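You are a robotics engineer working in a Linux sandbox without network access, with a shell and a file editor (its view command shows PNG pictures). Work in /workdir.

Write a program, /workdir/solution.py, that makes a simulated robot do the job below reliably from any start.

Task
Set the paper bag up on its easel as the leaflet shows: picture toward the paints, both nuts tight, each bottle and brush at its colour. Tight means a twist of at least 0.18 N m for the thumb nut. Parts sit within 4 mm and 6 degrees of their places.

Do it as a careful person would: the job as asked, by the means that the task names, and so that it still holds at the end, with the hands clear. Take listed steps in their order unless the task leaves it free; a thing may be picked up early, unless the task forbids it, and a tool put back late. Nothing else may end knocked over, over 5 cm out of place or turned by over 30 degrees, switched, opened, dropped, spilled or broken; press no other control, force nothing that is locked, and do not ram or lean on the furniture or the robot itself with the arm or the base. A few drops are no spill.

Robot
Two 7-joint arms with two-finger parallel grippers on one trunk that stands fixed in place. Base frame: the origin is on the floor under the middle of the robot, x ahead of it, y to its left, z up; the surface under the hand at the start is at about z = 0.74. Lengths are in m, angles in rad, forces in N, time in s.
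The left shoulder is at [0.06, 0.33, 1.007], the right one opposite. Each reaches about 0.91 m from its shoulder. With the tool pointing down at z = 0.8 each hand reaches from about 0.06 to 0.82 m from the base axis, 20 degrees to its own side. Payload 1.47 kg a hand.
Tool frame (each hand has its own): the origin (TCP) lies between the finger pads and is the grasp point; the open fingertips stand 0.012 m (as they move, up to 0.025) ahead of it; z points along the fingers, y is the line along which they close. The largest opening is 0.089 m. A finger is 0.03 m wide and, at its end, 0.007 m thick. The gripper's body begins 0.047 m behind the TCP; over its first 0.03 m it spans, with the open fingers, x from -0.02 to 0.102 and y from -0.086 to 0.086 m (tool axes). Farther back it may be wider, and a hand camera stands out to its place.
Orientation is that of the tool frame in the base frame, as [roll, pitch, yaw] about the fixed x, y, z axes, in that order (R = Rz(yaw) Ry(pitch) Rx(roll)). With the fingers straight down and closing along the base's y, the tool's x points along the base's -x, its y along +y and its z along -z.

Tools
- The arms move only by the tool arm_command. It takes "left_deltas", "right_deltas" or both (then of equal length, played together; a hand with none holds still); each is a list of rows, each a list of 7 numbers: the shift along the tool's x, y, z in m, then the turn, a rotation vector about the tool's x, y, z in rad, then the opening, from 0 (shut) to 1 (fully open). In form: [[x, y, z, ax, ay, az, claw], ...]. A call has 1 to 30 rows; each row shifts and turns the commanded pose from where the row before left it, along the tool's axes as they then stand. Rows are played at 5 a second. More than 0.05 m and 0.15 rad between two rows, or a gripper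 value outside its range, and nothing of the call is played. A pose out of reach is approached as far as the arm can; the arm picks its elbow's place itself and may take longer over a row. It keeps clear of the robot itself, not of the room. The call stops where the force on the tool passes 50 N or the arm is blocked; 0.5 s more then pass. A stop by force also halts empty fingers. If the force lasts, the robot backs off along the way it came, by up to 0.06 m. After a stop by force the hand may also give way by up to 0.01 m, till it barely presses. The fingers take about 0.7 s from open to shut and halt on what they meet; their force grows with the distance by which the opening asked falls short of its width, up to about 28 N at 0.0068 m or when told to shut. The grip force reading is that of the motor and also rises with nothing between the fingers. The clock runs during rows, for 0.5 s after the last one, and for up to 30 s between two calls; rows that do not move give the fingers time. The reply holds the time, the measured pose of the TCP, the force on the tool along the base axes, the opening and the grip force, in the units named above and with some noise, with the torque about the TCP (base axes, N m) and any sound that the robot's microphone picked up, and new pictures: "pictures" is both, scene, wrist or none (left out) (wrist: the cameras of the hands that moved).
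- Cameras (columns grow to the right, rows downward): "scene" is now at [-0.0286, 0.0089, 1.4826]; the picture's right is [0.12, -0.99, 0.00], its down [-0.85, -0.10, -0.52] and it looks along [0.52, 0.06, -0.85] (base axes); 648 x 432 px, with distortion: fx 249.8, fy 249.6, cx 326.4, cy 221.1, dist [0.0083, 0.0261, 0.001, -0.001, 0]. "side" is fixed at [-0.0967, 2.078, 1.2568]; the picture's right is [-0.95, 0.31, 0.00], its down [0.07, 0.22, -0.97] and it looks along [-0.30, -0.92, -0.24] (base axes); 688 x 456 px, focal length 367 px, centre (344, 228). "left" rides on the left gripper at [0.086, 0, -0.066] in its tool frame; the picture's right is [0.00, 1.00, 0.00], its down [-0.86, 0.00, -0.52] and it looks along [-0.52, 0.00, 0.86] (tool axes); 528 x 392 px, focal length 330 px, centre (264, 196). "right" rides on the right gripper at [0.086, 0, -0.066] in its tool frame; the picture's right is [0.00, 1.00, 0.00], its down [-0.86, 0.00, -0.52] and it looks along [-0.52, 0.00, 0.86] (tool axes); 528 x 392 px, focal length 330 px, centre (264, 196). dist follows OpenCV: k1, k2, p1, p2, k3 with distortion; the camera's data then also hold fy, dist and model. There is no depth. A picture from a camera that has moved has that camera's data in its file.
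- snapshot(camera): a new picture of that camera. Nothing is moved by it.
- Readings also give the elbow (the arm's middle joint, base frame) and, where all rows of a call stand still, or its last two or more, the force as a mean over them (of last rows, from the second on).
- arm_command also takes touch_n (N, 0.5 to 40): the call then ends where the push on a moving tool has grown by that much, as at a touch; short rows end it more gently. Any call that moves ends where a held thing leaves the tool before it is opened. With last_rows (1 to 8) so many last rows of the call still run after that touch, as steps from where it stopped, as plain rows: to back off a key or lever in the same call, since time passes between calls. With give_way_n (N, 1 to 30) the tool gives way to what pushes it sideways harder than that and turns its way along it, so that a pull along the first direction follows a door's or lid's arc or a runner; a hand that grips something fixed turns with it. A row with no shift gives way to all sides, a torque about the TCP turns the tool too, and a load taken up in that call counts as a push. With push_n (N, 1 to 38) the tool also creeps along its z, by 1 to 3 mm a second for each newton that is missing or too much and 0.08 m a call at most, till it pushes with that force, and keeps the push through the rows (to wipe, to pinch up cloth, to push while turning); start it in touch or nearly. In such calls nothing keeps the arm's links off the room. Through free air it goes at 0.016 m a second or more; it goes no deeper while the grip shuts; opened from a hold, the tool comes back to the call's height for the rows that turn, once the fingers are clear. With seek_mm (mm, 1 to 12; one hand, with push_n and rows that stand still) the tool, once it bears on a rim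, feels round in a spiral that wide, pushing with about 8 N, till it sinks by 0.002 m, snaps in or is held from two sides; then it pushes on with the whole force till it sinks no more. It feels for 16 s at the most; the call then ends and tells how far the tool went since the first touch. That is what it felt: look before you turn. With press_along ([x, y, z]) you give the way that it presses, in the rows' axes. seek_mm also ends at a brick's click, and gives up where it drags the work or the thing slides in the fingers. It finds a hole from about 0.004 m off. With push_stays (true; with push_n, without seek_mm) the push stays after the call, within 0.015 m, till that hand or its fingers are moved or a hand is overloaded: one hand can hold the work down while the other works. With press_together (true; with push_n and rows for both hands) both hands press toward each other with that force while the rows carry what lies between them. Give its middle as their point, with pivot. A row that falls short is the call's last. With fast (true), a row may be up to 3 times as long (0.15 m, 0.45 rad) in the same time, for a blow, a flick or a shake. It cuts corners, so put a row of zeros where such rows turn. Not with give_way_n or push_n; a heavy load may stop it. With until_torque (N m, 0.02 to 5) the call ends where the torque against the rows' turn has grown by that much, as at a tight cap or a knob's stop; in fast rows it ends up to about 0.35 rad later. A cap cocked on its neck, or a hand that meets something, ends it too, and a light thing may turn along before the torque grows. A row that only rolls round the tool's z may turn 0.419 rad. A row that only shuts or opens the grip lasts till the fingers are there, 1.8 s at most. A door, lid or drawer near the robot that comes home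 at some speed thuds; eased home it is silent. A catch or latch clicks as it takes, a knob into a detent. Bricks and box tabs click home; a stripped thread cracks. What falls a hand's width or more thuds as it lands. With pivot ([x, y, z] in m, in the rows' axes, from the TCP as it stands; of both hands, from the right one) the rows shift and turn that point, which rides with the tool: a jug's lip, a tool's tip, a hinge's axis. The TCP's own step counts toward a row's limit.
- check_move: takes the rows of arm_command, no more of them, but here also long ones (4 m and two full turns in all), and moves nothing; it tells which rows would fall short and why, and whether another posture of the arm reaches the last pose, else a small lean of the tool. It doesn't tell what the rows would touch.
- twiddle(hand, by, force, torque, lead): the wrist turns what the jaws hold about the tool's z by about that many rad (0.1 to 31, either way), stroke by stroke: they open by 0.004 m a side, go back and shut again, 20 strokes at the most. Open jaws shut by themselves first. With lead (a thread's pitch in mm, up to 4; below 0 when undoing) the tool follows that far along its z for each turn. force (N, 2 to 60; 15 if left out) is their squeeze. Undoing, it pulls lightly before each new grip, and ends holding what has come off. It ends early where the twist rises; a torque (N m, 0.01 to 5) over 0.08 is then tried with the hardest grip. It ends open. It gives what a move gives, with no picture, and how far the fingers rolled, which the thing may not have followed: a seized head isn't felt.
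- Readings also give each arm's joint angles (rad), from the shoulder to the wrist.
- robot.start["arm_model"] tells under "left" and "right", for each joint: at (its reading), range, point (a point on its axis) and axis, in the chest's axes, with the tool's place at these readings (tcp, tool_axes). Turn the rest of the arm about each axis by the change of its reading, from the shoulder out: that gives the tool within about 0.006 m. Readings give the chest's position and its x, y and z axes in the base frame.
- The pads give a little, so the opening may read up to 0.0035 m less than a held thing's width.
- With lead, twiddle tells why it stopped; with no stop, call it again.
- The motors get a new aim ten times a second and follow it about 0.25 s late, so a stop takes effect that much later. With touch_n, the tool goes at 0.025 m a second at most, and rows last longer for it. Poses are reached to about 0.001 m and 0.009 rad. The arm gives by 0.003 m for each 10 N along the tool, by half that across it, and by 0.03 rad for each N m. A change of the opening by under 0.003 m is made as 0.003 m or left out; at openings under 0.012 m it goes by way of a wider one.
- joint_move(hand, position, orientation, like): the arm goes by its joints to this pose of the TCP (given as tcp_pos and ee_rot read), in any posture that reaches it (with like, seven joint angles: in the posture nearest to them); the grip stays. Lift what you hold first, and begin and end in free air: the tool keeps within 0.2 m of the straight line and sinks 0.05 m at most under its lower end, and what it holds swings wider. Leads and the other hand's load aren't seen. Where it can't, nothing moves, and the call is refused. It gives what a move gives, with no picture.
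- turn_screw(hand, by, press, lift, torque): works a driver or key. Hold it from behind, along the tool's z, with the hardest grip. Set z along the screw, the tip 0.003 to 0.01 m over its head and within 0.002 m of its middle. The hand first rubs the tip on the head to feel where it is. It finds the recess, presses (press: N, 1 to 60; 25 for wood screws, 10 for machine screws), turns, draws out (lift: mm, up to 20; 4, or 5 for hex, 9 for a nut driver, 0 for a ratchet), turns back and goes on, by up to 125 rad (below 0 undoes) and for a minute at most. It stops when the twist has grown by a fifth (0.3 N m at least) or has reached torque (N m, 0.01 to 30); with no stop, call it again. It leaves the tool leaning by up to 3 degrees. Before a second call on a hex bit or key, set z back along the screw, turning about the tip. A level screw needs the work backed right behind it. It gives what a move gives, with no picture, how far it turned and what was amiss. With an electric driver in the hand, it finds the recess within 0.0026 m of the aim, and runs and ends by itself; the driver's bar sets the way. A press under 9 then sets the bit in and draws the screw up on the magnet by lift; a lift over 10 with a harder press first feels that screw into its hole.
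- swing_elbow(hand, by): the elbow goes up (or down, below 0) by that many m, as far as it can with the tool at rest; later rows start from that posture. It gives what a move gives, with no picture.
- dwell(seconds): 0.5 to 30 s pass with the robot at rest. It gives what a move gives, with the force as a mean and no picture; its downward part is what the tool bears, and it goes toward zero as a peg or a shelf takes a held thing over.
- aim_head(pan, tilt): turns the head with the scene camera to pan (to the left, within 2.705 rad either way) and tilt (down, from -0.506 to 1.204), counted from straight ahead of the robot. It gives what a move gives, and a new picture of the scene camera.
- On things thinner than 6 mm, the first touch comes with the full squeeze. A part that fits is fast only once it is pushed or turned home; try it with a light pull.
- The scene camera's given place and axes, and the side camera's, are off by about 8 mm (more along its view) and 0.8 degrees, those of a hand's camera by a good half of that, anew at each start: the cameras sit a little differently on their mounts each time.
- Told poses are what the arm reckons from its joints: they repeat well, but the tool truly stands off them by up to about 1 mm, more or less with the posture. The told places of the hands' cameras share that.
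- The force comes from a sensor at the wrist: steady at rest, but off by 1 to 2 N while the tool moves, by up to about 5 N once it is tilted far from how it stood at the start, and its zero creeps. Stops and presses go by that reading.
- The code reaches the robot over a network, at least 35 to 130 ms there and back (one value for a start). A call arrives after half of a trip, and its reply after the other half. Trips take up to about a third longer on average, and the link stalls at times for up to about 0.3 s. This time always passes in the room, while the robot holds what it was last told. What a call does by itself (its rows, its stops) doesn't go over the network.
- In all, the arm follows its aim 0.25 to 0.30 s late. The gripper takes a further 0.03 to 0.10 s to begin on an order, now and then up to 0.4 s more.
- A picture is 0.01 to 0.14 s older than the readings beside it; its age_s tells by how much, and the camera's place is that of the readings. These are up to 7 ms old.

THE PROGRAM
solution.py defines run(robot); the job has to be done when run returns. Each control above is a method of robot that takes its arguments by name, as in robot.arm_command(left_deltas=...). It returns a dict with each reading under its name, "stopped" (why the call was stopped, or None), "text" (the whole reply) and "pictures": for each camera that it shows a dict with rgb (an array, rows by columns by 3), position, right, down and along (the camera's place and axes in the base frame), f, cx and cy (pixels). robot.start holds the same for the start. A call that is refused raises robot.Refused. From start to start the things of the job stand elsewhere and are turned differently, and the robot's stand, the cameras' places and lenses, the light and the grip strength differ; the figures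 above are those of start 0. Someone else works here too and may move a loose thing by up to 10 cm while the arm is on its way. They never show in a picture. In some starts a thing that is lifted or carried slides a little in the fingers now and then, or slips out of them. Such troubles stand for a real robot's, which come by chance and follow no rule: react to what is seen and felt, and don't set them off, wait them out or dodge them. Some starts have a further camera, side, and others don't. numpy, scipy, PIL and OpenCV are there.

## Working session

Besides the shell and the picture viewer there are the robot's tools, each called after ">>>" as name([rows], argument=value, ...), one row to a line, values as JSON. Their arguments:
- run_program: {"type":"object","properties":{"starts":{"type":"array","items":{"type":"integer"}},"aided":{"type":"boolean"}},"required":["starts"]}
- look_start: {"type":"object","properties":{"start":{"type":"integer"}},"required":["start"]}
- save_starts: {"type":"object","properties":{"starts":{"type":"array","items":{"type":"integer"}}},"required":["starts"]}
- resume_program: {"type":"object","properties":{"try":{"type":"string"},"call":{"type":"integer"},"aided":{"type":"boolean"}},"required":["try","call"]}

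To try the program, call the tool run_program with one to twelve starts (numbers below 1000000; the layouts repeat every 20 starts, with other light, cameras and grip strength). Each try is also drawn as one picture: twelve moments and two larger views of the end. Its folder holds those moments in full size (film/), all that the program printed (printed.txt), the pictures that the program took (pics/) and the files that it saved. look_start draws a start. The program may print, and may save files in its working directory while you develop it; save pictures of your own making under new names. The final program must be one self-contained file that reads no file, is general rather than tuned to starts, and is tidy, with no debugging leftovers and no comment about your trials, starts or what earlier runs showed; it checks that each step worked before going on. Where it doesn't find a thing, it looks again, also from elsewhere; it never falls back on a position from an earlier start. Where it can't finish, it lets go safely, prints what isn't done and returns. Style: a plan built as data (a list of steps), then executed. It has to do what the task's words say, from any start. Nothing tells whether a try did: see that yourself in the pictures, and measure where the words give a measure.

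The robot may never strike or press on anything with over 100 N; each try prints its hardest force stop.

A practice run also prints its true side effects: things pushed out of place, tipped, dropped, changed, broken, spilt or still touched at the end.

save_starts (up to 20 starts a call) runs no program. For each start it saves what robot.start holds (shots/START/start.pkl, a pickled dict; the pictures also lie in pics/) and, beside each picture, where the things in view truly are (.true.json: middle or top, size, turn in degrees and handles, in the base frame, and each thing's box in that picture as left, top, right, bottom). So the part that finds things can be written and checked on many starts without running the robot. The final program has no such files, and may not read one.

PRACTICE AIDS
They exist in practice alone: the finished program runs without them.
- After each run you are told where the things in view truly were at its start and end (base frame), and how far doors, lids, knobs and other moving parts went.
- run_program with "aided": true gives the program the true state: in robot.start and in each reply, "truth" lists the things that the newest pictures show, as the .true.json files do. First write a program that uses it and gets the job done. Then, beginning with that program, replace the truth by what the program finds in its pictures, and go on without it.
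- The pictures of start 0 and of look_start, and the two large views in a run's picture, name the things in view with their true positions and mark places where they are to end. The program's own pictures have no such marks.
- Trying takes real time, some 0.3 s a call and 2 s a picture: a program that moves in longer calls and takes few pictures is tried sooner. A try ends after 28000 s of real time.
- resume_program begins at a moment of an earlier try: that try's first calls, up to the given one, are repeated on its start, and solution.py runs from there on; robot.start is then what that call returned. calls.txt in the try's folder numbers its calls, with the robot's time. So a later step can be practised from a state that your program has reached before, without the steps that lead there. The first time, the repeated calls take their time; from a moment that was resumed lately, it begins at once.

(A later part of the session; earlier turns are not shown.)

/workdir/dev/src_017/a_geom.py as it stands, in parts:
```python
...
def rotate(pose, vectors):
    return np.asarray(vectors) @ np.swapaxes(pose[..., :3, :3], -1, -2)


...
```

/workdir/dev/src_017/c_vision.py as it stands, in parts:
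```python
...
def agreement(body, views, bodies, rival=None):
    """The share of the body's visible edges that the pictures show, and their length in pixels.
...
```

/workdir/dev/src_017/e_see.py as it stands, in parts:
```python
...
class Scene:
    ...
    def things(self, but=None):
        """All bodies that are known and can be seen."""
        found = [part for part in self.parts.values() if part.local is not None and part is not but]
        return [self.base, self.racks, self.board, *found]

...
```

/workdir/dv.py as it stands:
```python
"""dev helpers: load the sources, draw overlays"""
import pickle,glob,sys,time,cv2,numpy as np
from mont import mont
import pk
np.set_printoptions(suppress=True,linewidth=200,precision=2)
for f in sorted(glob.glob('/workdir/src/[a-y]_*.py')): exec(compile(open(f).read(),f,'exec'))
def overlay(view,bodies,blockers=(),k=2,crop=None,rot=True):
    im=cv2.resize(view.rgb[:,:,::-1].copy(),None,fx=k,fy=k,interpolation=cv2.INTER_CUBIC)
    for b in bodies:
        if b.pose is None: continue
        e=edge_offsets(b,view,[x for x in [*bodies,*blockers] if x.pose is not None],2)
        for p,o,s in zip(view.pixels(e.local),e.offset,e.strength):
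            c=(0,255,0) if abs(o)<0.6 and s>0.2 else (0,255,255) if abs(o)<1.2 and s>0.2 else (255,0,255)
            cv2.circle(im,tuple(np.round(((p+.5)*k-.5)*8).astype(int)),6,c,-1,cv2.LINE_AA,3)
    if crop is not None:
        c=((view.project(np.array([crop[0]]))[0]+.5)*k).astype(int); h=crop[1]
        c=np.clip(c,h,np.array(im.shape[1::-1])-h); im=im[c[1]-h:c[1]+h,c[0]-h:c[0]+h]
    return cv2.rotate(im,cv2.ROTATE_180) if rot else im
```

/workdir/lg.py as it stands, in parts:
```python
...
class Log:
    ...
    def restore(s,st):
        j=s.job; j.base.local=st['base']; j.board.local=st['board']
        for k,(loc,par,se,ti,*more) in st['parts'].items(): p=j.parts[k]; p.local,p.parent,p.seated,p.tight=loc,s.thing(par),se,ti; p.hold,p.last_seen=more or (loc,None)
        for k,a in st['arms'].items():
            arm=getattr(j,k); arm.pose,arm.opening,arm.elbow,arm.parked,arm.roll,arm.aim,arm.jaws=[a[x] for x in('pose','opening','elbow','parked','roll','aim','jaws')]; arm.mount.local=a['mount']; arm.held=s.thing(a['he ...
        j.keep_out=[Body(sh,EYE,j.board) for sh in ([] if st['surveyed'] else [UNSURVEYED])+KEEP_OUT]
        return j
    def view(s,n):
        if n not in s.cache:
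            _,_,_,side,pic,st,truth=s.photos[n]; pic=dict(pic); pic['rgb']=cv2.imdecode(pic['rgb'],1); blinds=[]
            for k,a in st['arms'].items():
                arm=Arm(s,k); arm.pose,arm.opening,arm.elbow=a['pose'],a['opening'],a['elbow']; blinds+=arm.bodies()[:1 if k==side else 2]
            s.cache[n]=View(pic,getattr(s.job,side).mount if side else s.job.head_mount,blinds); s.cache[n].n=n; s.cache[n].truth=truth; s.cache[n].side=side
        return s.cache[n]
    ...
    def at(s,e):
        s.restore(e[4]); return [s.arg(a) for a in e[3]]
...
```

View /workdir/runs/017_start157/film.png

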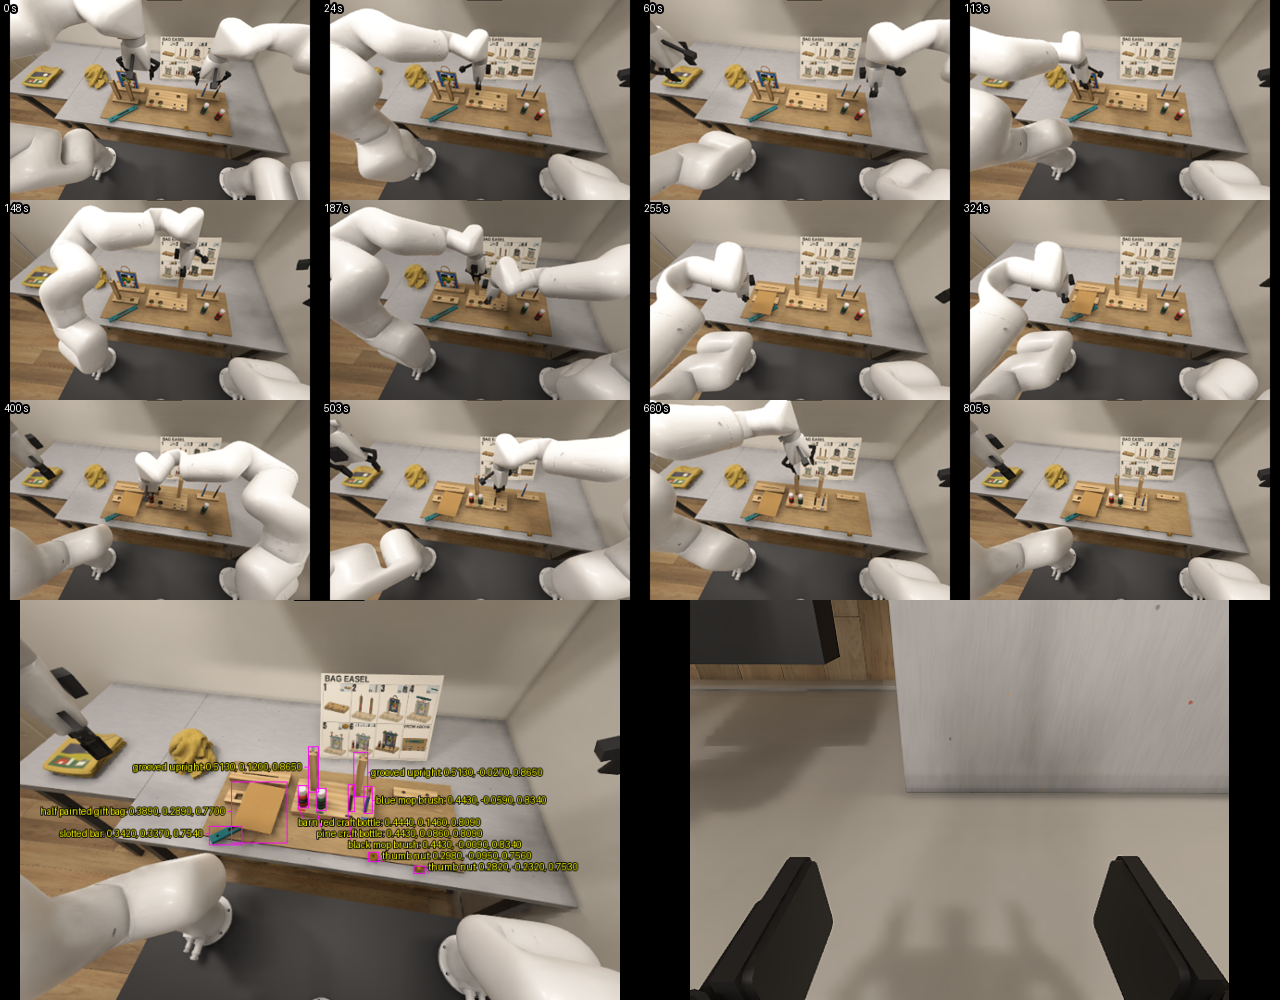

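```bash
cd /workdir && cat lg.py; cat t8.py; cat src/c_vision.py
```

```text
"""offline access to a run's log"""
from dv import *
class Log:
    def __init__(s,run):
        d=pickle.load(open(glob.glob(f'/workdir/runs/{run}/**/log.pkl',recursive=True)[0],'rb')); s.start=d['start']; s.ev=d['events']
        s.photos={e[2]:e for e in s.ev if e[0]=='photo'}; s.vis=[e for e in s.ev if e[0]=='vision']; s.calls={e[1]:e for e in s.ev if e[0]=='call'}
        s.Refused=Exception; s.job=Job(s); s.cache={}
    def thing(s,n): return None if n is None else s.job.parts.get(n) or getattr(s.job,n)
    def restore(s,st):
        j=s.job; j.base.local=st['base']; j.board.local=st['board']
        for k,(loc,par,se,ti,*more) in st['parts'].items(): p=j.parts[k]; p.local,p.parent,p.seated,p.tight=loc,s.thing(par),se,ti; p.hold,p.last_seen=more or (loc,None)
        for k,a in st['arms'].items():
            arm=getattr(j,k); arm.pose,arm.opening,arm.elbow,arm.parked,arm.roll,arm.aim,arm.jaws=[a[x] for x in('pose','opening','elbow','parked','roll','aim','jaws')]; arm.mount.local=a['mount']; arm.held=s.thing(a['held'])
        j.keep_out=[Body(sh,EYE,j.board) for sh in ([] if st['surveyed'] else [UNSURVEYED])+KEEP_OUT]
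        return j
    def view(s,n):
        if n not in s.cache:
            _,_,_,side,pic,st,truth=s.photos[n]; pic=dict(pic); pic['rgb']=cv2.imdecode(pic['rgb'],1); blinds=[]
            for k,a in st['arms'].items():
                arm=Arm(s,k); arm.pose,arm.opening,arm.elbow=a['pose'],a['opening'],a['elbow']; blinds+=arm.bodies()[:1 if k==side else 2]
            s.cache[n]=View(pic,getattr(s.job,side).mount if side else s.job.head_mount,blinds); s.cache[n].n=n; s.cache[n].truth=truth; s.cache[n].side=side
        return s.cache[n]
    def arg(s,a):
        if a[0]=='view': v=s.view(a[1]); v.local=a[2]; return v
        if a[0]=='thing': return s.thing(a[1])
        if a[0]=='list': return [s.arg(b) for b in a[1]]
        return a[1]
    def at(s,e):
        s.restore(e[4]); return [s.arg(a) for a in e[3]]
    def show(s,n):
        s.restore(s.photos[n][5]); return overlay(s.view(n),s.job.things() if s.job.base.local is not None else [])
"""offline take_stock on logged surveys"""
from lg import *
def truthof(L):
    th={}
    for e in L.photos.values():
        for t in e[6] or []: th[(t['name'],tuple(t['centre']))]=t
    return list(th.values())
W={'upright':'upright','bag':'gift bag','bar':'slotted','nut':'thumb nut','red bottle':'red craft','green bottle':'pine craft','black brush':'black mop','blue brush':'blue mop'}
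def err(p,truth):
    if p.local is None: return f'{p.name} MISSING'
    key=[w for k,w in W.items() if p.name.endswith(k)][0]; t=min([t for t in truth if key in t['name']],key=lambda t:norm(np.array(t['centre'])*1000-p.middle))
    e=p.middle-np.array(t['centre'])*1000; dt=angle_between(p.pose[:3,2],Z)-min(t['tilt'],180-t['tilt'])
    return f"{p.name} {e.round(1)} tilt {t['tilt']}{dt:+.0f}" if norm(e)>1.6 or abs(dt)>2.5 else ''
def stock(run):
    L=Log(run); e=L.vis[0]; part,views=L.at(e); j=L.job; j.views={'all':views}; j.find=lambda *a:None; j.board.put(j.base.pose)
    t=time.process_time(); j.take_stock(); truth=truthof(L)
    print(run,f'{time.process_time()-t:.0f}s',untwist(inv(j.base.pose)@j.board.pose)[[0,1,5]],[x for x in (err(p,truth) for p in j.parts.values()) if x],flush=True); return L,j,views
if __name__=='__main__':
    for r in sys.argv[1:]: stock(r)
# -------------------------------------------------------------------- vision

PLAIN, COLOUR_WEIGHT = (0.2, 0.3), 0.04


def ramp(values, low, high):
    return np.clip((values - low) / (high - low), 0, 1)


class View:
    """One picture, with where it was taken from and what of the robot stood in it."""

    def __init__(self, picture, mount, blinds=()):
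        self.rgb, self.focal = picture['rgb'], picture['f']
        self.centre = np.array([picture['cx'], picture['cy']]) - 0.5
        if 'dist' in picture:
            def lens(fy):
                return np.array([[self.focal, 0, self.centre[0]], [0, fy, self.centre[1]], [0, 0, 1]])
            self.rgb = cv2.undistort(self.rgb, lens(picture.get('fy', self.focal)), np.array(picture['dist']),
                                     None, lens(self.focal))
        axes = np.column_stack([picture['right'], picture['down'], picture['along']])
        self.told = twist([*np.multiply(picture['position'], 1000), *Rotation.from_matrix(axes).as_rotvec(True)])
        self.mount, self.local, self.blinds = mount, EYE, list(blinds)
        self.size, self.explained = np.array(self.rgb.shape[1::-1]), np.zeros(self.rgb.shape[:2], bool)

    @property
    def camera(self):
        return self.told @ self.mount.local @ self.local

    def pixels(self, local):
        return self.centre + self.focal * local[..., :2] / np.maximum(local[..., 2:], 1)

    def project(self, points):
        return self.pixels(carry(inv(self.camera), points))

    def inside(self, pixels, border=3):
        return ((pixels > border) & (pixels < self.size - 1 - border)).all(-1)

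    def index(self, pixels):
        cells = np.clip(pixels + 0.5, 0, self.size - 1).astype(int)
        return cells[..., 1], cells[..., 0]

    def depth(self, bodies):
        """Picture of the depth at which the given bodies or the robot block the sight."""
        size = self.size // 4
        grid = np.mgrid[:size[1], :size[0]][::-1].reshape(2, -1).T * 4 + 1.5
        eye = self.camera[:3, 3]
        depth = entry(planes_of(self.blinds + list(bodies)), eye, eye + self.rays(grid))
        return cv2.resize(np.minimum(depth, 9999).reshape(size[::-1]).astype(np.float32), tuple(self.size),
                          interpolation=cv2.INTER_NEAREST)

    def without(self, bodies):
        """A copy in which the edges and the wood of the given bodies count for nothing."""
        rest, known = copy(self), np.zeros(self.size[::-1], np.uint8)
        for body in bodies:
            known[self.index(self.pixels(edge_offsets(body, self, bodies, 1).local))] = 1
        rest.explained = cv2.dilate(known, np.ones((5, 5))) > 0
        rest.ridges = [np.where(rest.explained, np.minimum(ridges, plain), ridges) for ridges, plain in zip(self.ridges, PLAIN)]
        wood = self.depth(body for body in bodies if body.shape is not BOARD) < 9999
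        rest.colours = {**self.colours, 'pine': np.where(wood, np.minimum(self.colours['pine'], 0), self.colours['pine'])}
        return rest

    def rays(self, pixels):
        return rotate(self.camera, np.concatenate([(pixels - self.centre) / self.focal, np.ones_like(pixels[..., :1])], -1))

    def segments(self):
        """The ends of the straight edges in the picture that are not explained."""
        detector = cv2.createLineSegmentDetector(quant=1.2)
        found = [detector.detect(np.ascontiguousarray(self.rgb[..., channel]))[0] for channel in (0, 2)]
        ends = np.vstack([np.zeros((0, 1, 4))] + [each for each in found if each is not None]).reshape(-1, 2, 2)
        along = self.index(np.linspace(ends[:, 0], ends[:, 1], 9))
        fresh = (~self.explained & (self.depth([]) == 9999))[along].mean(0) * norm(ends[:, 0] - ends[:, 1], axis=1)
        return ends[np.argsort(-fresh)[:min(90, (fresh > 22).sum())]]

    @cached_property
    def slopes(self):
        """Colour gradients along the columns and the rows, relative to the brightness there."""
        smooth = cv2.GaussianBlur(self.rgb.astype(np.float32), (0, 0), 0.7)
        level = cv2.GaussianBlur(smooth.mean(2), (0, 0), 2.5)[..., None] + 35
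        return [cv2.Sobel(smooth, -1, *order) / 8 / level for order in ((1, 0), (0, 1))]

    @cached_property
    def ridges(self):
        """For sharp and for rough matching: how well each pixel lies on an edge of each of 8 directions."""
        sharp = []
        for angle in np.arange(8) * np.pi / 8:
            cos, sin = np.float32(np.cos(angle)), np.float32(np.sin(angle))
            across = norm(self.slopes[1] * cos - self.slopes[0] * sin, axis=2)
            along = norm(self.slopes[0] * cos + self.slopes[1] * sin, axis=2)
            strength = np.maximum(across - along, 0)
            sharp.append(strength / (strength + 0.06))
        rough = [cv2.GaussianBlur(cv2.dilate(layer, np.ones((3, 3))), (0, 0), 2) for layer in sharp]
        return np.array(sharp, np.float16), np.array(rough, np.float16)

    @cached_property
    def colours(self):
        """For each colour of the kit: a picture that is 1 where it shows and -1 where it does not."""
        hue, sat, value = cv2.split(cv2.cvtColor(cv2.blur(self.rgb, (2, 2), anchor=(0, 0)).astype(np.float32),
                                                 cv2.COLOR_RGB2HSV))
        light = value / np.percentile(value, 80)

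        def tint(middle, width, least):
            off = np.abs((hue - middle + 180) % 360 - 180)
            return ramp(off, width + 4, width - 4) * ramp(sat, least - 0.06, least + 0.06) * ramp(light, 0.08, 0.16)

        dark, woody = ramp(light, 0.42, 0.3) * ramp(sat, 0.75, 0.6), tint(35, 10, 0.25)
        shown = {'teal': tint(183, 22, 0.35), 'ochre': tint(39, 9, 0.72), 'blue': tint(222, 20, 0.33),
                 'red': tint(2, 14, 0.55), 'rust': tint(23, 8, 0.68), 'green': tint(125, 42, 0.28),
                 'black': dark, 'white': ramp(sat, 0.28, 0.2) * ramp(light, 0.4, 0.7),
                 'kraft': 0.5 * woody, 'pine': woody * (0.5 + 0.25 * ramp(light, 0.9, 1.1))}
        return {name: (2 * share - 1).astype(np.float16) for name, share in shown.items()}


def drawn_edges(edges, to_camera, view):
    """Points in the camera's frame, pixels, steps in the picture, and which samples face the camera."""
    local = carry(to_camera, edges[:, :3])
    eye = inv(to_camera)[..., None, :3, 3] - edges[:, :3]
    grazing = 0.2 * norm(eye, axis=-1) * (edges[:, 6:9] == edges[:, 9:12]).all(1)
    one, other = dot(eye, edges[:, 6:9]) > grazing, dot(eye, edges[:, 9:12]) > grazing
    pixels = view.pixels(local)
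    steps = view.pixels(local + rotate(to_camera, edges[:, 3:6])) - pixels
    shown = np.where(edges[:, 12] > 0, one != other, one | other) & (local[..., 2] > 20) & view.inside(pixels)
    return local, pixels, steps, shown


def bearing(steps):
    return np.round(np.arctan2(steps[..., 1], steps[..., 0]) * 8 / np.pi).astype(int) % 8


def painted(shape, poses, sights):
    """For each pose: by how many pixels the shape's colours outweigh others where they should show, and out of how many."""
    balance, total = np.zeros((2, len(poses)))
    for (view, depth), (colour, skin) in product(sights, shape.skins):
        to_camera = inv(view.camera) @ poses
        local = carry(to_camera, skin[:, :3])
        pixels, ahead = view.pixels(local), np.maximum(local[..., 2], 40)
        cells = view.index(pixels)
        area = np.maximum(-dot(rotate(to_camera, skin[:, 3:6]), local), 0) * skin[:, 6] * view.focal ** 2 / ahead ** 3
        area *= view.inside(pixels) & (ahead < depth[cells] + 4)
        balance += dot(area, view.colours[colour][cells])
        total += area.sum(-1)
    return balance, total


def match(shape, poses, sights, rough):
    """How well the shape at each pose explains the edges and colours in the (view, depth) pairs."""
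    score = COLOUR_WEIGHT * painted(shape, poses, sights)[0]
    thin = max(1, len(shape.edges) // (250 if rough else 600)) | 1
    for view, depth in sights:
        local, pixels, steps, shown = drawn_edges(shape.edges[::thin], inv(view.camera) @ poses, view)
        cells = view.index(pixels)
        fit = view.ridges[rough][(bearing(steps), *cells)] - PLAIN[rough]
        score += thin * dot(fit * (shown & (local[..., 2] < depth[cells] + 4)), np.minimum(norm(steps, axis=-1), 9))
    return score


def lines_in_space(sights):
    """The ends of the straight edges that two pictures may have in common, and how well all pictures show them."""
    ends = [np.zeros((0, 2, 3))]
    for (one, ours), (other, theirs) in combinations([(view, view.segments()) for view, _ in sights], 2):
        eye, rays = one.camera[:3, 3], one.rays(ours)
        normals = unit(np.cross(*np.swapaxes(other.rays(theirs), 0, 1)))
        with np.errstate(all='ignore'):
            depths = (normals @ (other.camera[:3, 3] - eye))[:, None, None] / np.einsum('mi,nki->mnk', normals, rays)
        points = eye + np.nan_to_num(depths).clip(0, 9999)[..., None] * rays
        middles = other.project(points.mean(2))
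        shared = dot(middles - theirs[:, None, 0], middles - theirs[:, None, 1]) < 0
        ends.append(points[shared & ((depths > 100) & (depths < 800)).all(-1)])
    ends = np.concatenate(ends)
    support = np.zeros(len(ends))
    for view, depth in sights:
        local = carry(inv(view.camera), np.linspace(ends[:, 0], ends[:, 1], 12))
        pixels = view.pixels(local)
        cells, steps = view.index(pixels), pixels[-1] - pixels[0]
        shown = view.inside(pixels) & (local[..., 2] < depth[cells] + 4)
        support += ((view.ridges[1][(bearing(steps), *cells)] - PLAIN[1]) * shown).mean(0) * norm(steps, axis=1).clip(0, 90)
    return ends, support


def climb(shape, pose, frame, spread, sights, rounds=8):
    """The best matching pose near the given one; spread tells how far it may be off along frame's axes."""
    spread = np.asarray(spread, float)
    mean, scatter = np.zeros(6), np.eye(6)
    for k in range(rounds):
        trials = np.vstack([np.zeros(6), mean, RANDOM.multivariate_normal(mean, scatter, 240 if k else 480)])
        poses = frame @ twist(trials * spread) @ inv(frame) @ pose
        scores = match(shape, poses, sights, rough=k < rounds / 2)
        order = np.argsort(-scores + 0.004 * abs(scores.max()) * dot(trials, trials))
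        elite = trials[order[:16]]
        mean, scatter = elite[:8].mean(0), 0.8 * np.cov(elite.T) + 0.2 * scatter
    return poses[order[0]], scores[order[0]]


def edge_offsets(body, view, blockers, reach):
    """Visible edge samples of a body, with how far off and how strong the picture's nearest edge is."""
    local, pixels, steps, shown = drawn_edges(body.shape.edges, inv(view.camera) @ body.pose, view)
    eye = view.camera[:3, 3]
    points = carry(body.pose, body.shape.edges[shown, :3])
    solids = np.concatenate([planes_of(blockers) + [0, 0, 0, 0.8], planes_of(view.blinds) - [0, 0, 0, 1]])
    free = entry(solids, eye, points) > 1 - 1.5 / norm(points - eye, axis=1)
    local, pixels, steps = local[shown][free], pixels[shown][free], steps[shown][free]
    if not len(local):
        return SimpleNamespace(local=local, normal=pixels, **dict.fromkeys(('offset', 'length', 'strength'), np.zeros(0)))
    along = unit(steps)
    normal = along[:, ::-1] * [1, -1]
    offsets = np.arange(-reach - 0.5, reach + 0.6, 0.5)
    slope = 0
    for side in (-1, 0, 1):
        spots = (pixels + side * along)[:, None] + offsets[:, None] * normal[:, None]
        parts = [cv2.remap(layer, spots.astype(np.float32), None, cv2.INTER_CUBIC) for layer in view.slopes]
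        slope = slope + (parts[0] * normal[:, :1, None] + parts[1] * normal[:, 1:, None]) / 3
    profile = norm(slope, axis=2)
    left, middle, right = profile[:, :-2], profile[:, 1:-1], profile[:, 2:]
    worth = ((middle >= left) & (middle > right)) * middle / (middle + 0.05) * np.exp(-(offsets[1:-1] / reach) ** 2)
    best = np.arange(len(local)), worth.argmax(1)
    fine = (left[best] - right[best]) / np.minimum(left[best] - 2 * middle[best] + right[best], -1e-9) / 4
    return SimpleNamespace(local=local, normal=normal, offset=offsets[1:-1][best[1]] + np.clip(fine, -0.3, 0.3),
                           length=np.minimum(norm(steps, axis=1), 6),
                           strength=(worth[best] > 0) * ramp(middle[best], 0.012, 0.06))


def agreement(body, views, bodies, rival=None):
    """The share of the body's visible edges that the pictures show, and their length in pixels.

    With a rival pose, only those edges count that tell the two poses apart.
    """
    shown, length = 0, 0
    for view in views:
        edges = edge_offsets(body, view, bodies, 2)
        edges.length = edges.length * ~view.explained[view.index(view.pixels(edges.local))]
        if rival is not None:
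            moved = view.pixels(carry(inv(view.camera) @ rival @ inv(body.pose) @ view.camera, edges.local))
            edges.length = edges.length * ramp(abs(dot(moved - view.pixels(edges.local), edges.normal)), 1, 2.5)
        shown += edges.length @ (np.minimum(3 * edges.strength, 1) * np.exp(-(edges.offset / 1.1) ** 2))
        length += edges.length.sum()
    return shown / max(length, 1), length


def adjust(views, bodies, free, blockers=(), loose=(), reaches=(3, 3, 2, 2, 1.5, 1.5)):
    """Least squares fit of the bodies' edges to the pictures.

    free maps the bodies that may move to a frame and to how far they may be off along its axes;
    loose maps views and camera mounts to how far they may be off.  Returns each one's covariance.
    """
    loose = dict(loose)
    slots = {thing: slice(6 * k, 6 * k + 6) for k, thing in enumerate([*free, *loose])}
    starts = {body: (body.local, inv(body.pose) @ frame) for body, (frame, _) in free.items()}
    prior = np.concatenate([spread for _, spread in free.values()] + list(loose.values())).astype(float) ** -2
    state = np.concatenate([np.zeros(6 * len(free))] + [untwist(thing.local) for thing in loose])
    solids = list(dict.fromkeys([*bodies, *blockers]))
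    for reach in reaches:
        slopes, offsets, weights = [], [], []
        for view, body in product(views, bodies):
            edges = edge_offsets(body, view, solids, reach)
            depth = edges.local[:, 2:]
            pull = np.c_[edges.normal, -dot(edges.normal, edges.local[:, :2] / depth)] * view.focal / depth
            slope = np.zeros((len(pull), len(state)))
            for thing in (body, body.parent, view, view.mount):
                if thing in slots:
                    to_frame = inv(thing.pose @ starts[thing][1]) @ view.camera if thing in free else EYE
                    lever, way = carry(to_frame, edges.local), rotate(to_frame, pull if thing in free else -pull)
                    slope[:, slots[thing]] = np.c_[way, np.radians(np.cross(lever, way))]
            slopes.append(slope)
            offsets.append(edges.offset)
            weights.append(edges.strength * edges.length / 4)
        slope, offset, weight = np.vstack(slopes), np.concatenate(offsets), np.concatenate(weights)
        step = np.zeros(len(state))
        for scale in (reach, reach / 2, reach / 3):
            trusted = slope.T * weight / (1 + ((offset - slope @ step) / scale) ** 2) ** 2
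            covariance = inv(trusted @ slope + np.diag(prior))
            step = covariance @ (trusted @ offset - prior * state)
        state += step
        for thing, slot in slots.items():
            local, frame = starts.get(thing, (EYE, EYE))
            thing.local = local @ frame @ twist(state[slot]) @ inv(frame)
    return {thing: covariance[slot, slot] for thing, slot in slots.items()}


def spot_base(view):
    """Where the base's pattern of holes and marks best fits the picture, and how well."""
    scale, size = 3, 380
    pattern = np.full((56, 100, 3), (150, 115, 75), np.float32)
    for outline, colour in [(BASE_OUTLINE, (225, 190, 135)), *BASE_HOLES, *BASE_MARKS]:
        corners = (outline[:, ::-1] / scale + (49.5, 27.5)) * 16
        cv2.fillConvexPoly(pattern, corners.round().astype(np.int32), colour, shift=4)
    pattern = cv2.GaussianBlur(pattern, (0, 0), 0.8)
    grid = (np.mgrid[:size, :size].reshape(2, -1).T - size / 2) * scale
    best = -1, None
    for yaw in range(-88, 90, 4):
        plan = shift(550, 0, TABLE_HEIGHT + BOARD_THICKNESS) @ turn(Z, yaw)
        pixels = view.project(carry(plan, np.c_[grid, np.full(len(grid), BASE_TOP)])).astype(np.float32)
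        above = cv2.remap(view.rgb, pixels.reshape(size, size, 2), None, cv2.INTER_LINEAR).astype(np.float32)
        fits = cv2.matchTemplate(above, pattern, cv2.TM_CCOEFF_NORMED)
        cell = np.unravel_index(np.nan_to_num(fits).argmax(), fits.shape)
        if fits[cell] > best[0]:
            best = fits[cell], plan @ shift(*(np.add(cell, (27.5, 49.5)) - size / 2) * scale)
    return best
```

```bash
cd /workdir && grep -vE "steer|sink|gauge|measure_held" runs/017_start148/dbg.txt | cut -c1-190 | sed -n '13,150p' | grep -vE "choose_grip -> True|watch|pick -> "
```

```text
[  84.6 #59]   search -> green bottle  [ -28.1 -194.4   -0.     0.     0.     0.1] err [-0.3 -0.7 -0.1] true tilt 0 yaw 108.0 cpu 13.9
[  84.6 #59]  take_stock -> [-0.38  0.24 -0.01  0.01 -0.    0.12] cpu 109.6
[  84.6 #59]  pick right upright left tilt 40 cam [ 0.  -0.8 -0.6] slack 93 roll -48 bend 82 at [ 0. 12. 96.]
[ 125.7 #67]   resight -> True right upright [17] [-36.1 235.    4.    0.    0.    0.8] err [-0.5 -0.4  0. ] true tilt 0 yaw -90.0 cpu 0.6
[ 135.7 #72]  lower_into right upright left tilt 40 cam [ 0.   0.8 -0.6] slack 44 roll 93 bend 51 final True at [ 35.  -73.5  10.    0.    0.  180. ]
[ 164.8 #93]  confirm -> True right upright cpu 1.6
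[ 164.8 #93]  pick left upright left tilt 10 cam [ 1.  -0.   0.2] slack 203 roll 7 bend 46 at [  3.  -0. 157.]
[ 174.9 #98]   resight -> True left upright [25] [-35.3 325.3   3.8  -0.    0.   -0.4] err [-0.5  0.2 -0.2] true tilt 0 yaw -90.0 cpu 0.7
[ 184.8 #103]  lower_into left upright left tilt 10 cam [1.  0.  0.2] slack 60 roll 31 bend 63 final True at [35.  73.5 10.  -0.  -0.   0. ]
[ 213.6 #123]  confirm -> True left upright cpu 1.7
[ 213.6 #123]  pick bag left tilt 60 cam [-0.   0.5 -0.9] slack 54 roll 65 bend 87 at [ -0.  -5. 194.]
[ 224.7 #128]   resight -> True bag [33] [ 72.1 279.2   4.    0.   -0.   -0.4] err [-0.2 -0.3  0. ] true tilt 1 yaw -90.0 cpu 0.8
[ 233.6 #133]  lower_into bag left tilt 60 cam [-0.   0.5 -0.9] slack 81 roll 74 bend 63 final True at [35.01 -0.17 30.    0.   -0.   -0.02]
[ 276.6 #156]  confirm -> True bag cpu 1.8
[ 276.6 #156]  pick bar right tilt 10 cam [-0.   1.   0.2] slack 214 roll -69 bend 31 at [  0. -25.   5.]
[ 287.3 #162]   resight -> True bar [41] [-150.5   84.     0.1    0.     0.     2.2] err [-0.3 -0.   0.1] true tilt 0 yaw -88.0 cpu 0.7
[ 296.4 #167]  lower_into bar right tilt 10 cam [0.  1.  0.2] slack 50 roll -73 bend 74 final True at [ 35.05   0.32 201.     0.     0.     0.03]
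[ 331.2 #188]  confirm -> True bar cpu 2.0
[ 331.2 #188]  tighten left nut
[ 331.2 #188]   pick left nut right tilt 20 cam [0.5 0.8 0.3] slack 302 roll -115 bend 33 at [0. 0. 7.]
[ 343.1 #193]    resight -> True left nut [49] [-155.6 -388.1    0.     0.     0.     0.1] err [-0.5 -1.1  0. ] true tilt 0 yaw 141.0 cpu 0.5
[ 352.0 #198]   lower_into left nut right tilt 20 cam [0.5 0.8 0.3] slack 70 roll -39 bend 57 final True at [ 34.38  72.8  217.     0.01   0.    -0.  ]
[ 388.8 #224]   confirm -> True left nut cpu 1.5
[ 388.8 #224]   choose_stroke -> left tilt 10 cam [0.9 0.5 0.2] slack 29 roll 62 bend 77 sweep 120 cpu 0.6
[ 569.6 #306]      stop: stopped in row 4 (left hand): the torque grew by the amount asked; the commanded pose is now the measured one [0.2 0.7 0.3] [-0.04  0.1  -0.2 ]
[ 576.1 #310]      stop: stopped in row 11 (left hand): the torque grew by the amount asked; the commanded pose is now the measured one [ 0.7 -0.3  0.2] [0.03 0.05 0.04]
[ 578.9 #313]   confirm -> True left nut cpu 0.8
[ 578.9 #313]  tighten right nut
[ 578.9 #313]   pick right nut right tilt 3 cam [ 1.   0.  -0.1] slack 338 roll 5 bend 31 at [ 5.  0. 12.]
[ 588.8 #319]    resight -> False right nut [61] [-185.7 -235.6   -1.8   71.2    0.4 -164.6] err [ 0.1 -1.1  0.1] true tilt 43 yaw 86.0 cpu 0.5
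[ 588.8 #319]    !! pick the right nut is not where it was
[ 588.8 #319]   !! tighten the right nut is not where it was
[ 591.1 #320]  tighten right nut
[ 591.1 #320]   find right nut
[ 599.4 #326]    search -> right nut [62, 63] not found cpu 4.3
[ 612.0 #332]    search -> right nut [62, 63, 64, 65] not found cpu 7.8
[ 626.1 #338]    search -> right nut  not found cpu 8.5
[ 647.3 #345]    search -> right nut  not found cpu 8.2
[ 663.0 #351]    search -> right nut  not found cpu 8.0
[ 682.3 #358]    search -> right nut  [ 36.7  72.8 209.9   0.    0.   -0.2] err [ 0.9 -1.  -1.1] true tilt 0 yaw 129.0 cpu 6.5
[ 703.4 #367]    search -> right nut [72, 73, 74, 75] [ 36.7  73.  209.4   0.    0.   -0.2] err [ 0.9 -0.8 -1.6] true tilt 0 yaw 129.0 cpu 5.5
[ 703.4 #367]   choose_grip -> False right nut final True cpu 0.9
[ 703.4 #367]   choose_grip -> False right nut final False cpu 2.0
[ 703.4 #367]   !! tighten the right nut cannot be gripped where it is
[ 703.4 #367]  tighten right nut
[ 703.4 #367]   find right nut
[ 720.7 #373]    search -> right nut [76, 77] [  7.7  57.4 216.9  -8.8  27.1  35.2] err [-25.4 -14.6   5.1] true tilt 0 yaw 129.0 cpu 2.0
[ 731.4 #379]    search -> right nut [76, 77, 78, 79] not found cpu 5.2
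[ 753.1 #389]    search -> right nut  not found cpu 10.1
[ 772.0 #395]    search -> right nut  not found cpu 9.3
[ 794.2 #403]    search -> right nut  not found cpu 7.2
[ 809.0 #409]    search -> right nut  not found cpu 7.2
[ 825.7 #417]    search -> right nut  not found cpu 6.0
[ 839.4 #423]    search -> right nut  not found cpu 7.6
[ 859.3 #430]    search -> right nut  not found cpu 5.3
[ 873.6 #436]    search -> right nut  not found cpu 6.8
[ 873.6 #436]    !! find the right nut is nowhere to be seen
[ 873.6 #436]   !! tighten the right nut is nowhere to be seen
[ 873.6 #436]  tighten right nut
[ 873.6 #436]   find right nut
[ 899.4 #447]    search -> right nut [96, 97] [ 35.7  73.9 211.7   0.    0.   -0.2] err [-0.1  0.1  0.7] true tilt 0 yaw 129.0 cpu 2.8
[ 910.3 #453]    search -> right nut [96, 97, 98, 99] not found cpu 6.7
[ 931.9 #461]    search -> right nut  [ 35.6  74.1 211.3   0.    0.   -0.2] err [-0.2  0.3  0.3] true tilt 0 yaw 129.0 cpu 8.0
[ 954.0 #470]    search -> right nut [100, 101, 102, 103] not found cpu 7.1
[ 973.9 #479]    search -> right nut  not found cpu 10.3
[ 999.0 #488]    search -> right nut  [101.9 489.2  12.9  41.1 109.7 -26. ] err [  69.3  411.5 -208.1] true tilt 0 yaw 129.0 cpu 5.7
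[1014.8 #497]    search -> right nut [106, 107, 108, 109] not found cpu 0.7
[1023.8 #503]    search -> right nut  not found cpu 0.9
[1036.0 #511]    search -> right nut  not found cpu 0.7
[1044.4 #517]    search -> right nut  [-187.8 -234.2   -1.9  -69.9    0.4  165.2] err [-0.4 -1.2 -0. ] true tilt 43 yaw 86.0 cpu 4.2
[1052.9 #523]    search -> right nut [114, 115, 116, 117] [-187.7 -234.5   -2.1  -69.4    0.1  166. ] err [-0.3 -1.5 -0.1] true tilt 43 yaw 86.0 cpu 5.4
[1052.9 #523]   pick right nut right tilt 21 cam [-0.9 -0.4 -0. ] slack 361 roll -150 bend 28 at [ 5.  3. 11.]
[1062.8 #526]    resight -> True right nut [118] [-187.6 -234.1   -2.1  -69.4    0.1  165.9] err [-0.1 -1.1 -0.1] true tilt 43 yaw 86.0 cpu 0.5
[1071.5 #531]   lower_into right nut right tilt 40 cam [0.4 0.7 0.6] slack 162 roll -78 bend 42 final True at [ 35.17 -73.15 217.     0.01   0.    30.  ]
[1142.0 #586]   confirm -> True right nut cpu 1.6
[1142.0 #586]   choose_stroke -> right tilt 0 cam [-0.9  0.5  0. ] slack 44 roll -131 bend 80 sweep 180 cpu 0.6
[1291.2 #639]      stop: stopped in row 22 (right hand): the torque grew by the amount asked; the commanded pose is now the measured one [-0.4 -0.2  0.9] [ 0.07  0.   -0.1 ]
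[1304.9 #643]      stop: stopped in row 28 (right hand): the torque grew by the amount asked; the commanded pose is now the measured one [ 0.  -0.5  0.4] [ 0.1  -0.02 -0.07]
[1307.6 #646]   confirm -> True right nut cpu 0.7
[1307.6 #646]  pick red bottle right tilt 10 cam [0.5 0.9 0.2] slack 258 roll -79 bend 41 at [ 1.  1. 82.]
[1313.5 #649]   resight -> True red bottle [136] [ -96.2 -321.1    0.1    0.    -0.     0.2] err [-0.1 -0.5 -0. ] true tilt 0 yaw -116.0 cpu 0.8
[1322.5 #654]  lower_into red bottle right tilt 10 cam [0.9 0.5 0.2] slack 111 roll 6 bend 46 final True at [-35. 100.  10.   0.  -0. -30.]
[1354.0 #676]  confirm -> True red bottle cpu 2.0
[1354.0 #676]  pick green bottle right tilt 10 cam [-0.9  0.5 -0.2] slack 205 roll -132 bend 39 at [ 1. -1. 82.]
[1368.5 #681]   resight -> True green bottle [144] [ -27.8 -194.1    0.     0.     0.     0.1] err [-0.2 -0.5 -0.1] true tilt 0 yaw 108.0 cpu 0.8
[1377.6 #686]  lower_into green bottle right tilt 10 cam [-0.9  0.5 -0.2] slack 117 roll -110 bend 52 final True at [-35.  40.  10.  -0.  -0.   0.]
[1411.3 #709]  confirm -> True green bottle cpu 2.0
[1411.3 #709]  pick black brush right tilt 10 cam [-0.5  0.9 -0.2] slack 100 roll -115 bend 54 at [ 1. -2. 90.]
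[1426.8 #715]   resight -> True black brush [152] [  71.5 -315.7    3.9    0.     0.     0.3] err [ 0.  -1.  -0.1] true tilt 0 yaw -90.0 cpu 0.6
[1436.6 #720]  lower_into black brush right tilt 10 cam [-0.9  0.5 -0.2] slack 163 roll -117 bend 47 final True at [-35. -55.  10.   0.   0.  30.]
[1440.3 #722]      stop: stopped in row 14 (right hand): the held thing left the tool; the commanded pose is now the measured one [ 0.3 -0.3 -0.3] [ 0.04  0.02 -0.05]
[1440.3 #722]      TEXT heard: thud
[1440.3 #722]   !! lower_into the black brush slipped out of the fingers
[1443.8 #724]  find black brush
[1448.5 #730]   search -> black brush [153, 154] [ -48.  -204.6    5.7  -94.8   46.7   96.6] err [-0.5 -1.8  1.1] true tilt 90 yaw -143.0 cpu 6.8
[1462.8 #736]   search -> black brush [153, 154, 155, 156] [ -47.9 -204.3    5.7  -94.4   46.6   96.9] err [-0.3 -1.5  1.6] true tilt 90 yaw -143.0 cpu 12.2
[1462.8 #736]  pick black brush right tilt 9 cam [-0.6  0.8 -0.1] slack 252 roll -94 bend 32 at [ 4. -0. 99.]
[1478.0 #739]   resight -> False black brush [157] [ -48.4 -203.7    5.7  -94.4   46.6   96.9] err [-0.3 -1.5  1.6] true tilt 90 yaw -143.0 cpu 0.6
[1478.0 #739]   !! pick the black brush is not where it was
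[1481.8 #740]  find black brush
[1491.7 #747]   search -> black brush [158, 159] not found cpu 8.8
[1505.6 #751]  end; cpu 409
```

```bash
cd /workdir && cat > t46.py <<'EOF'
from lg import *
def crop(L,n,name,h=110,k=3):
    e=[e for e in L.vis if e[2] in('resight','gauge') and any(a[0]=='view' and a[1]==n or a[0]=='list' and any(b[1]==n for b in a[1]) for a in e[3])][0]
    L.at(e); j=L.job; p=j.parts[name]; v=L.view(n)
    print(n,agreement(p,[v],j.things()))
    a=overlay(v,[p],j.things(),k,(p.middle,h*k)); b=overlay(v,[],[],k,(p.middle,h*k)); return np.hstack([a,b])
L=Log('017_start148')
cv2.imwrite('v/a.png',np.vstack([crop(L,61,'right nut'),crop(L,157,'black brush')]))
EOF
python t46.py
```

```text
61 (np.float64(0.464340310531156), np.float64(238.3675640936448))
157 (np.float64(0.4444347000393609), np.float64(437.2577890108296))
```

View /workdir/v/a.png

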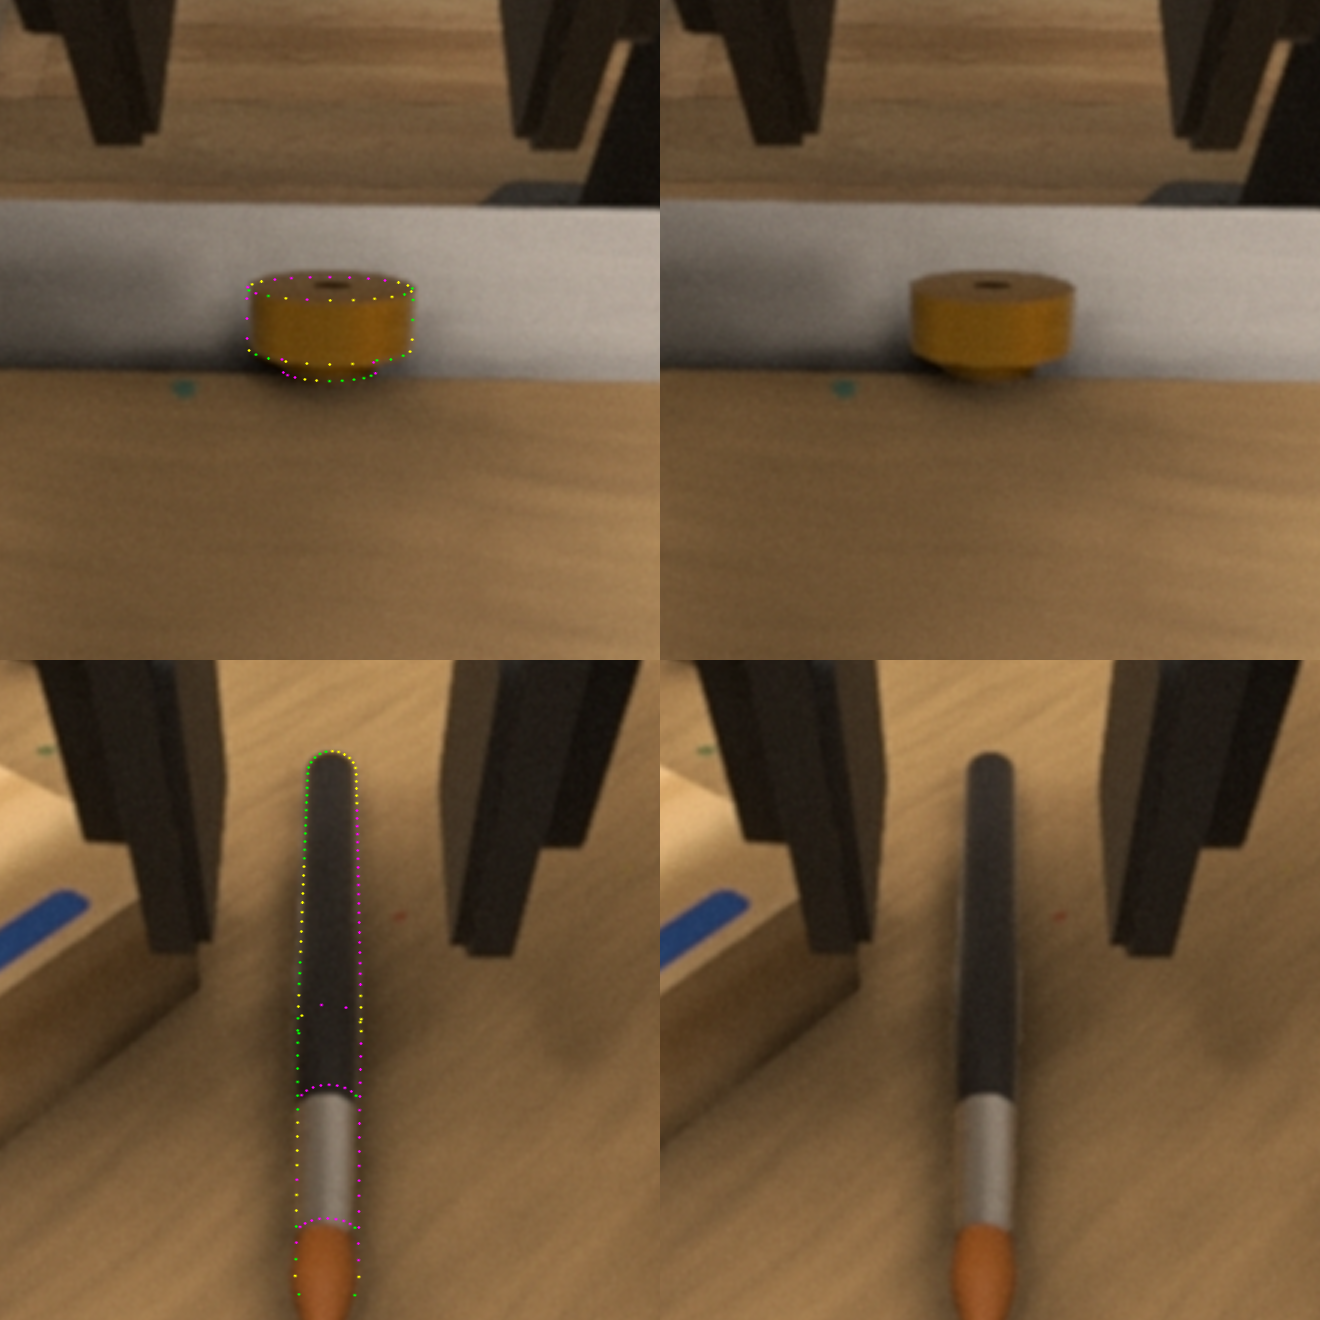

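```bash
cd /workdir && cat > t47.py <<'EOF'
from lg import *
L=Log(sys.argv[1])
for c in eval(sys.argv[2]):
    _,_,name,k,r=L.calls[c]
    if name!='arm_command': print(c,name); continue
    side='left' if 'left_deltas' in k else 'right'
    print(c,side,len(k[side+'_deltas']),{a:b for a,b in k.items() if 'deltas' not in a},'claw',round(k[side+'_deltas'][-1][6]*89,1),'pos',np.round(np.array(r[side+'_tcp_pos'])*1000,1),'open',round(r[side+'_opening']*1000,1),'ff',r[side+'_finger_force'],'F',r[side+'_wrist_force'],(r['stopped'] or '')[:60])
EOF
python t47.py 017_start157 "[*range(150,158),*range(185,202)]"; cat > t48.py <<'EOF'
from lg import *
L=Log('017_start157')
ims=[]
for n in (35,37,42,43,44,73):
    L.restore(L.photos[n][5]); ims.append(cv2.rotate(L.view(n).rgb[:,:,::-1].copy(),cv2.ROTATE_180))
cv2.imwrite('v/a.png',np.vstack([np.hstack(ims[:3]),np.hstack(ims[3:])]))
EOF
python t48.py
```

```text
150 right 21 {} claw 65.0 pos [303.2 327.8 837.7] open 64.9 ff 0.1 F [-0.3, 0.1, -0.2] 
151 snapshot
152 right 1 {} claw 65.0 pos [305.8 329.7 838. ] open 64.9 ff 0.1 F [-0.4, 0.8, -0.4] 
153 right 10 {'touch_n': 5} claw 65.0 pos [311.  329.4 788.9] open 64.9 ff 0.2 F [-0.3, 0.5, -0.3] 
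154 right 4 {'touch_n': 3} claw 65.0 pos [311.1 329.8 783.2] open 64.9 ff 0.1 F [-0.2, 0.4, 0.1] 
155 right 1 {} claw 0.0 pos [311.1 329.8 783.3] open 58.7 ff 27.8 F [-0.3, 0.6, -0.2] 
156 right 5 {} claw 0.0 pos [310.6 329.1 798.9] open 0.0 ff 22.3 F [-0.2, 0.7, -0.8] stopped in row 3 (right hand): the held thing left the tool;
157 right 1 {} claw 50.0 pos [310.8 329.  798.9] open 49.9 ff 0.1 F [-0.2, 0.2, -0.7] 
185 snapshot
186 right 1 {} claw 65.0 pos [307.3 331.3 838.5] open 64.9 ff 0.0 F [0.1, 0.4, -1.0] 
187 right 10 {'touch_n': 5} claw 65.0 pos [313.  330.9 789.6] open 64.9 ff 0.1 F [-0.1, 0.5, -0.4] 
188 right 5 {'touch_n': 3} claw 65.0 pos [312.6 330.9 782.8] open 64.9 ff 0.0 F [-0.2, 0.4, -0.5] 
189 right 1 {} claw 0.0 pos [311.5 330.4 784.4] open 0.0 ff 17.5 F [-1.3, -1.1, 2.1] 
190 right 1 {} claw 65.0 pos [312.7 331.4 784.3] open 65.1 ff 0.1 F [-0.1, -0.5, 1.1] 
191 right 3 {} claw 65.0 pos [306.1 330.9 838.8] open 64.9 ff 0.0 F [0.2, 0.9, -0.7] 
192 check_move
193 right 25 {} claw 65.0 pos [307.9 331.  839.2] open 64.9 ff 0.1 F [-0.6, 0.8, -0.6] 
194 snapshot
195 right 1 {} claw 65.0 pos [302.6 328.4 838.9] open 64.9 ff 0.0 F [-0.5, 0.8, -0.6] 
196 right 10 {'touch_n': 5} claw 65.0 pos [307.7 328.3 789.4] open 64.9 ff 0.2 F [-0.5, 0.9, -0.4] 
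197 right 5 {'touch_n': 3} claw 65.0 pos [309.3 328.8 783.1] open 64.9 ff 0.0 F [-0.3, 0.5, -0.6] 
198 right 1 {} claw 0.0 pos [308.9 329.1 784.5] open 4.8 ff 25.9 F [-1.3, 0.8, 2.0] 
199 right 1 {} claw 65.0 pos [309.1 328.7 783.4] open 64.5 ff 0.0 F [-0.1, 0.6, -0.6] 
200 right 3 {} claw 65.0 pos [303.4 329.2 838.4] open 64.5 ff 0.1 F [-0.5, 0.7, -0.9] 
201 joint_move
```

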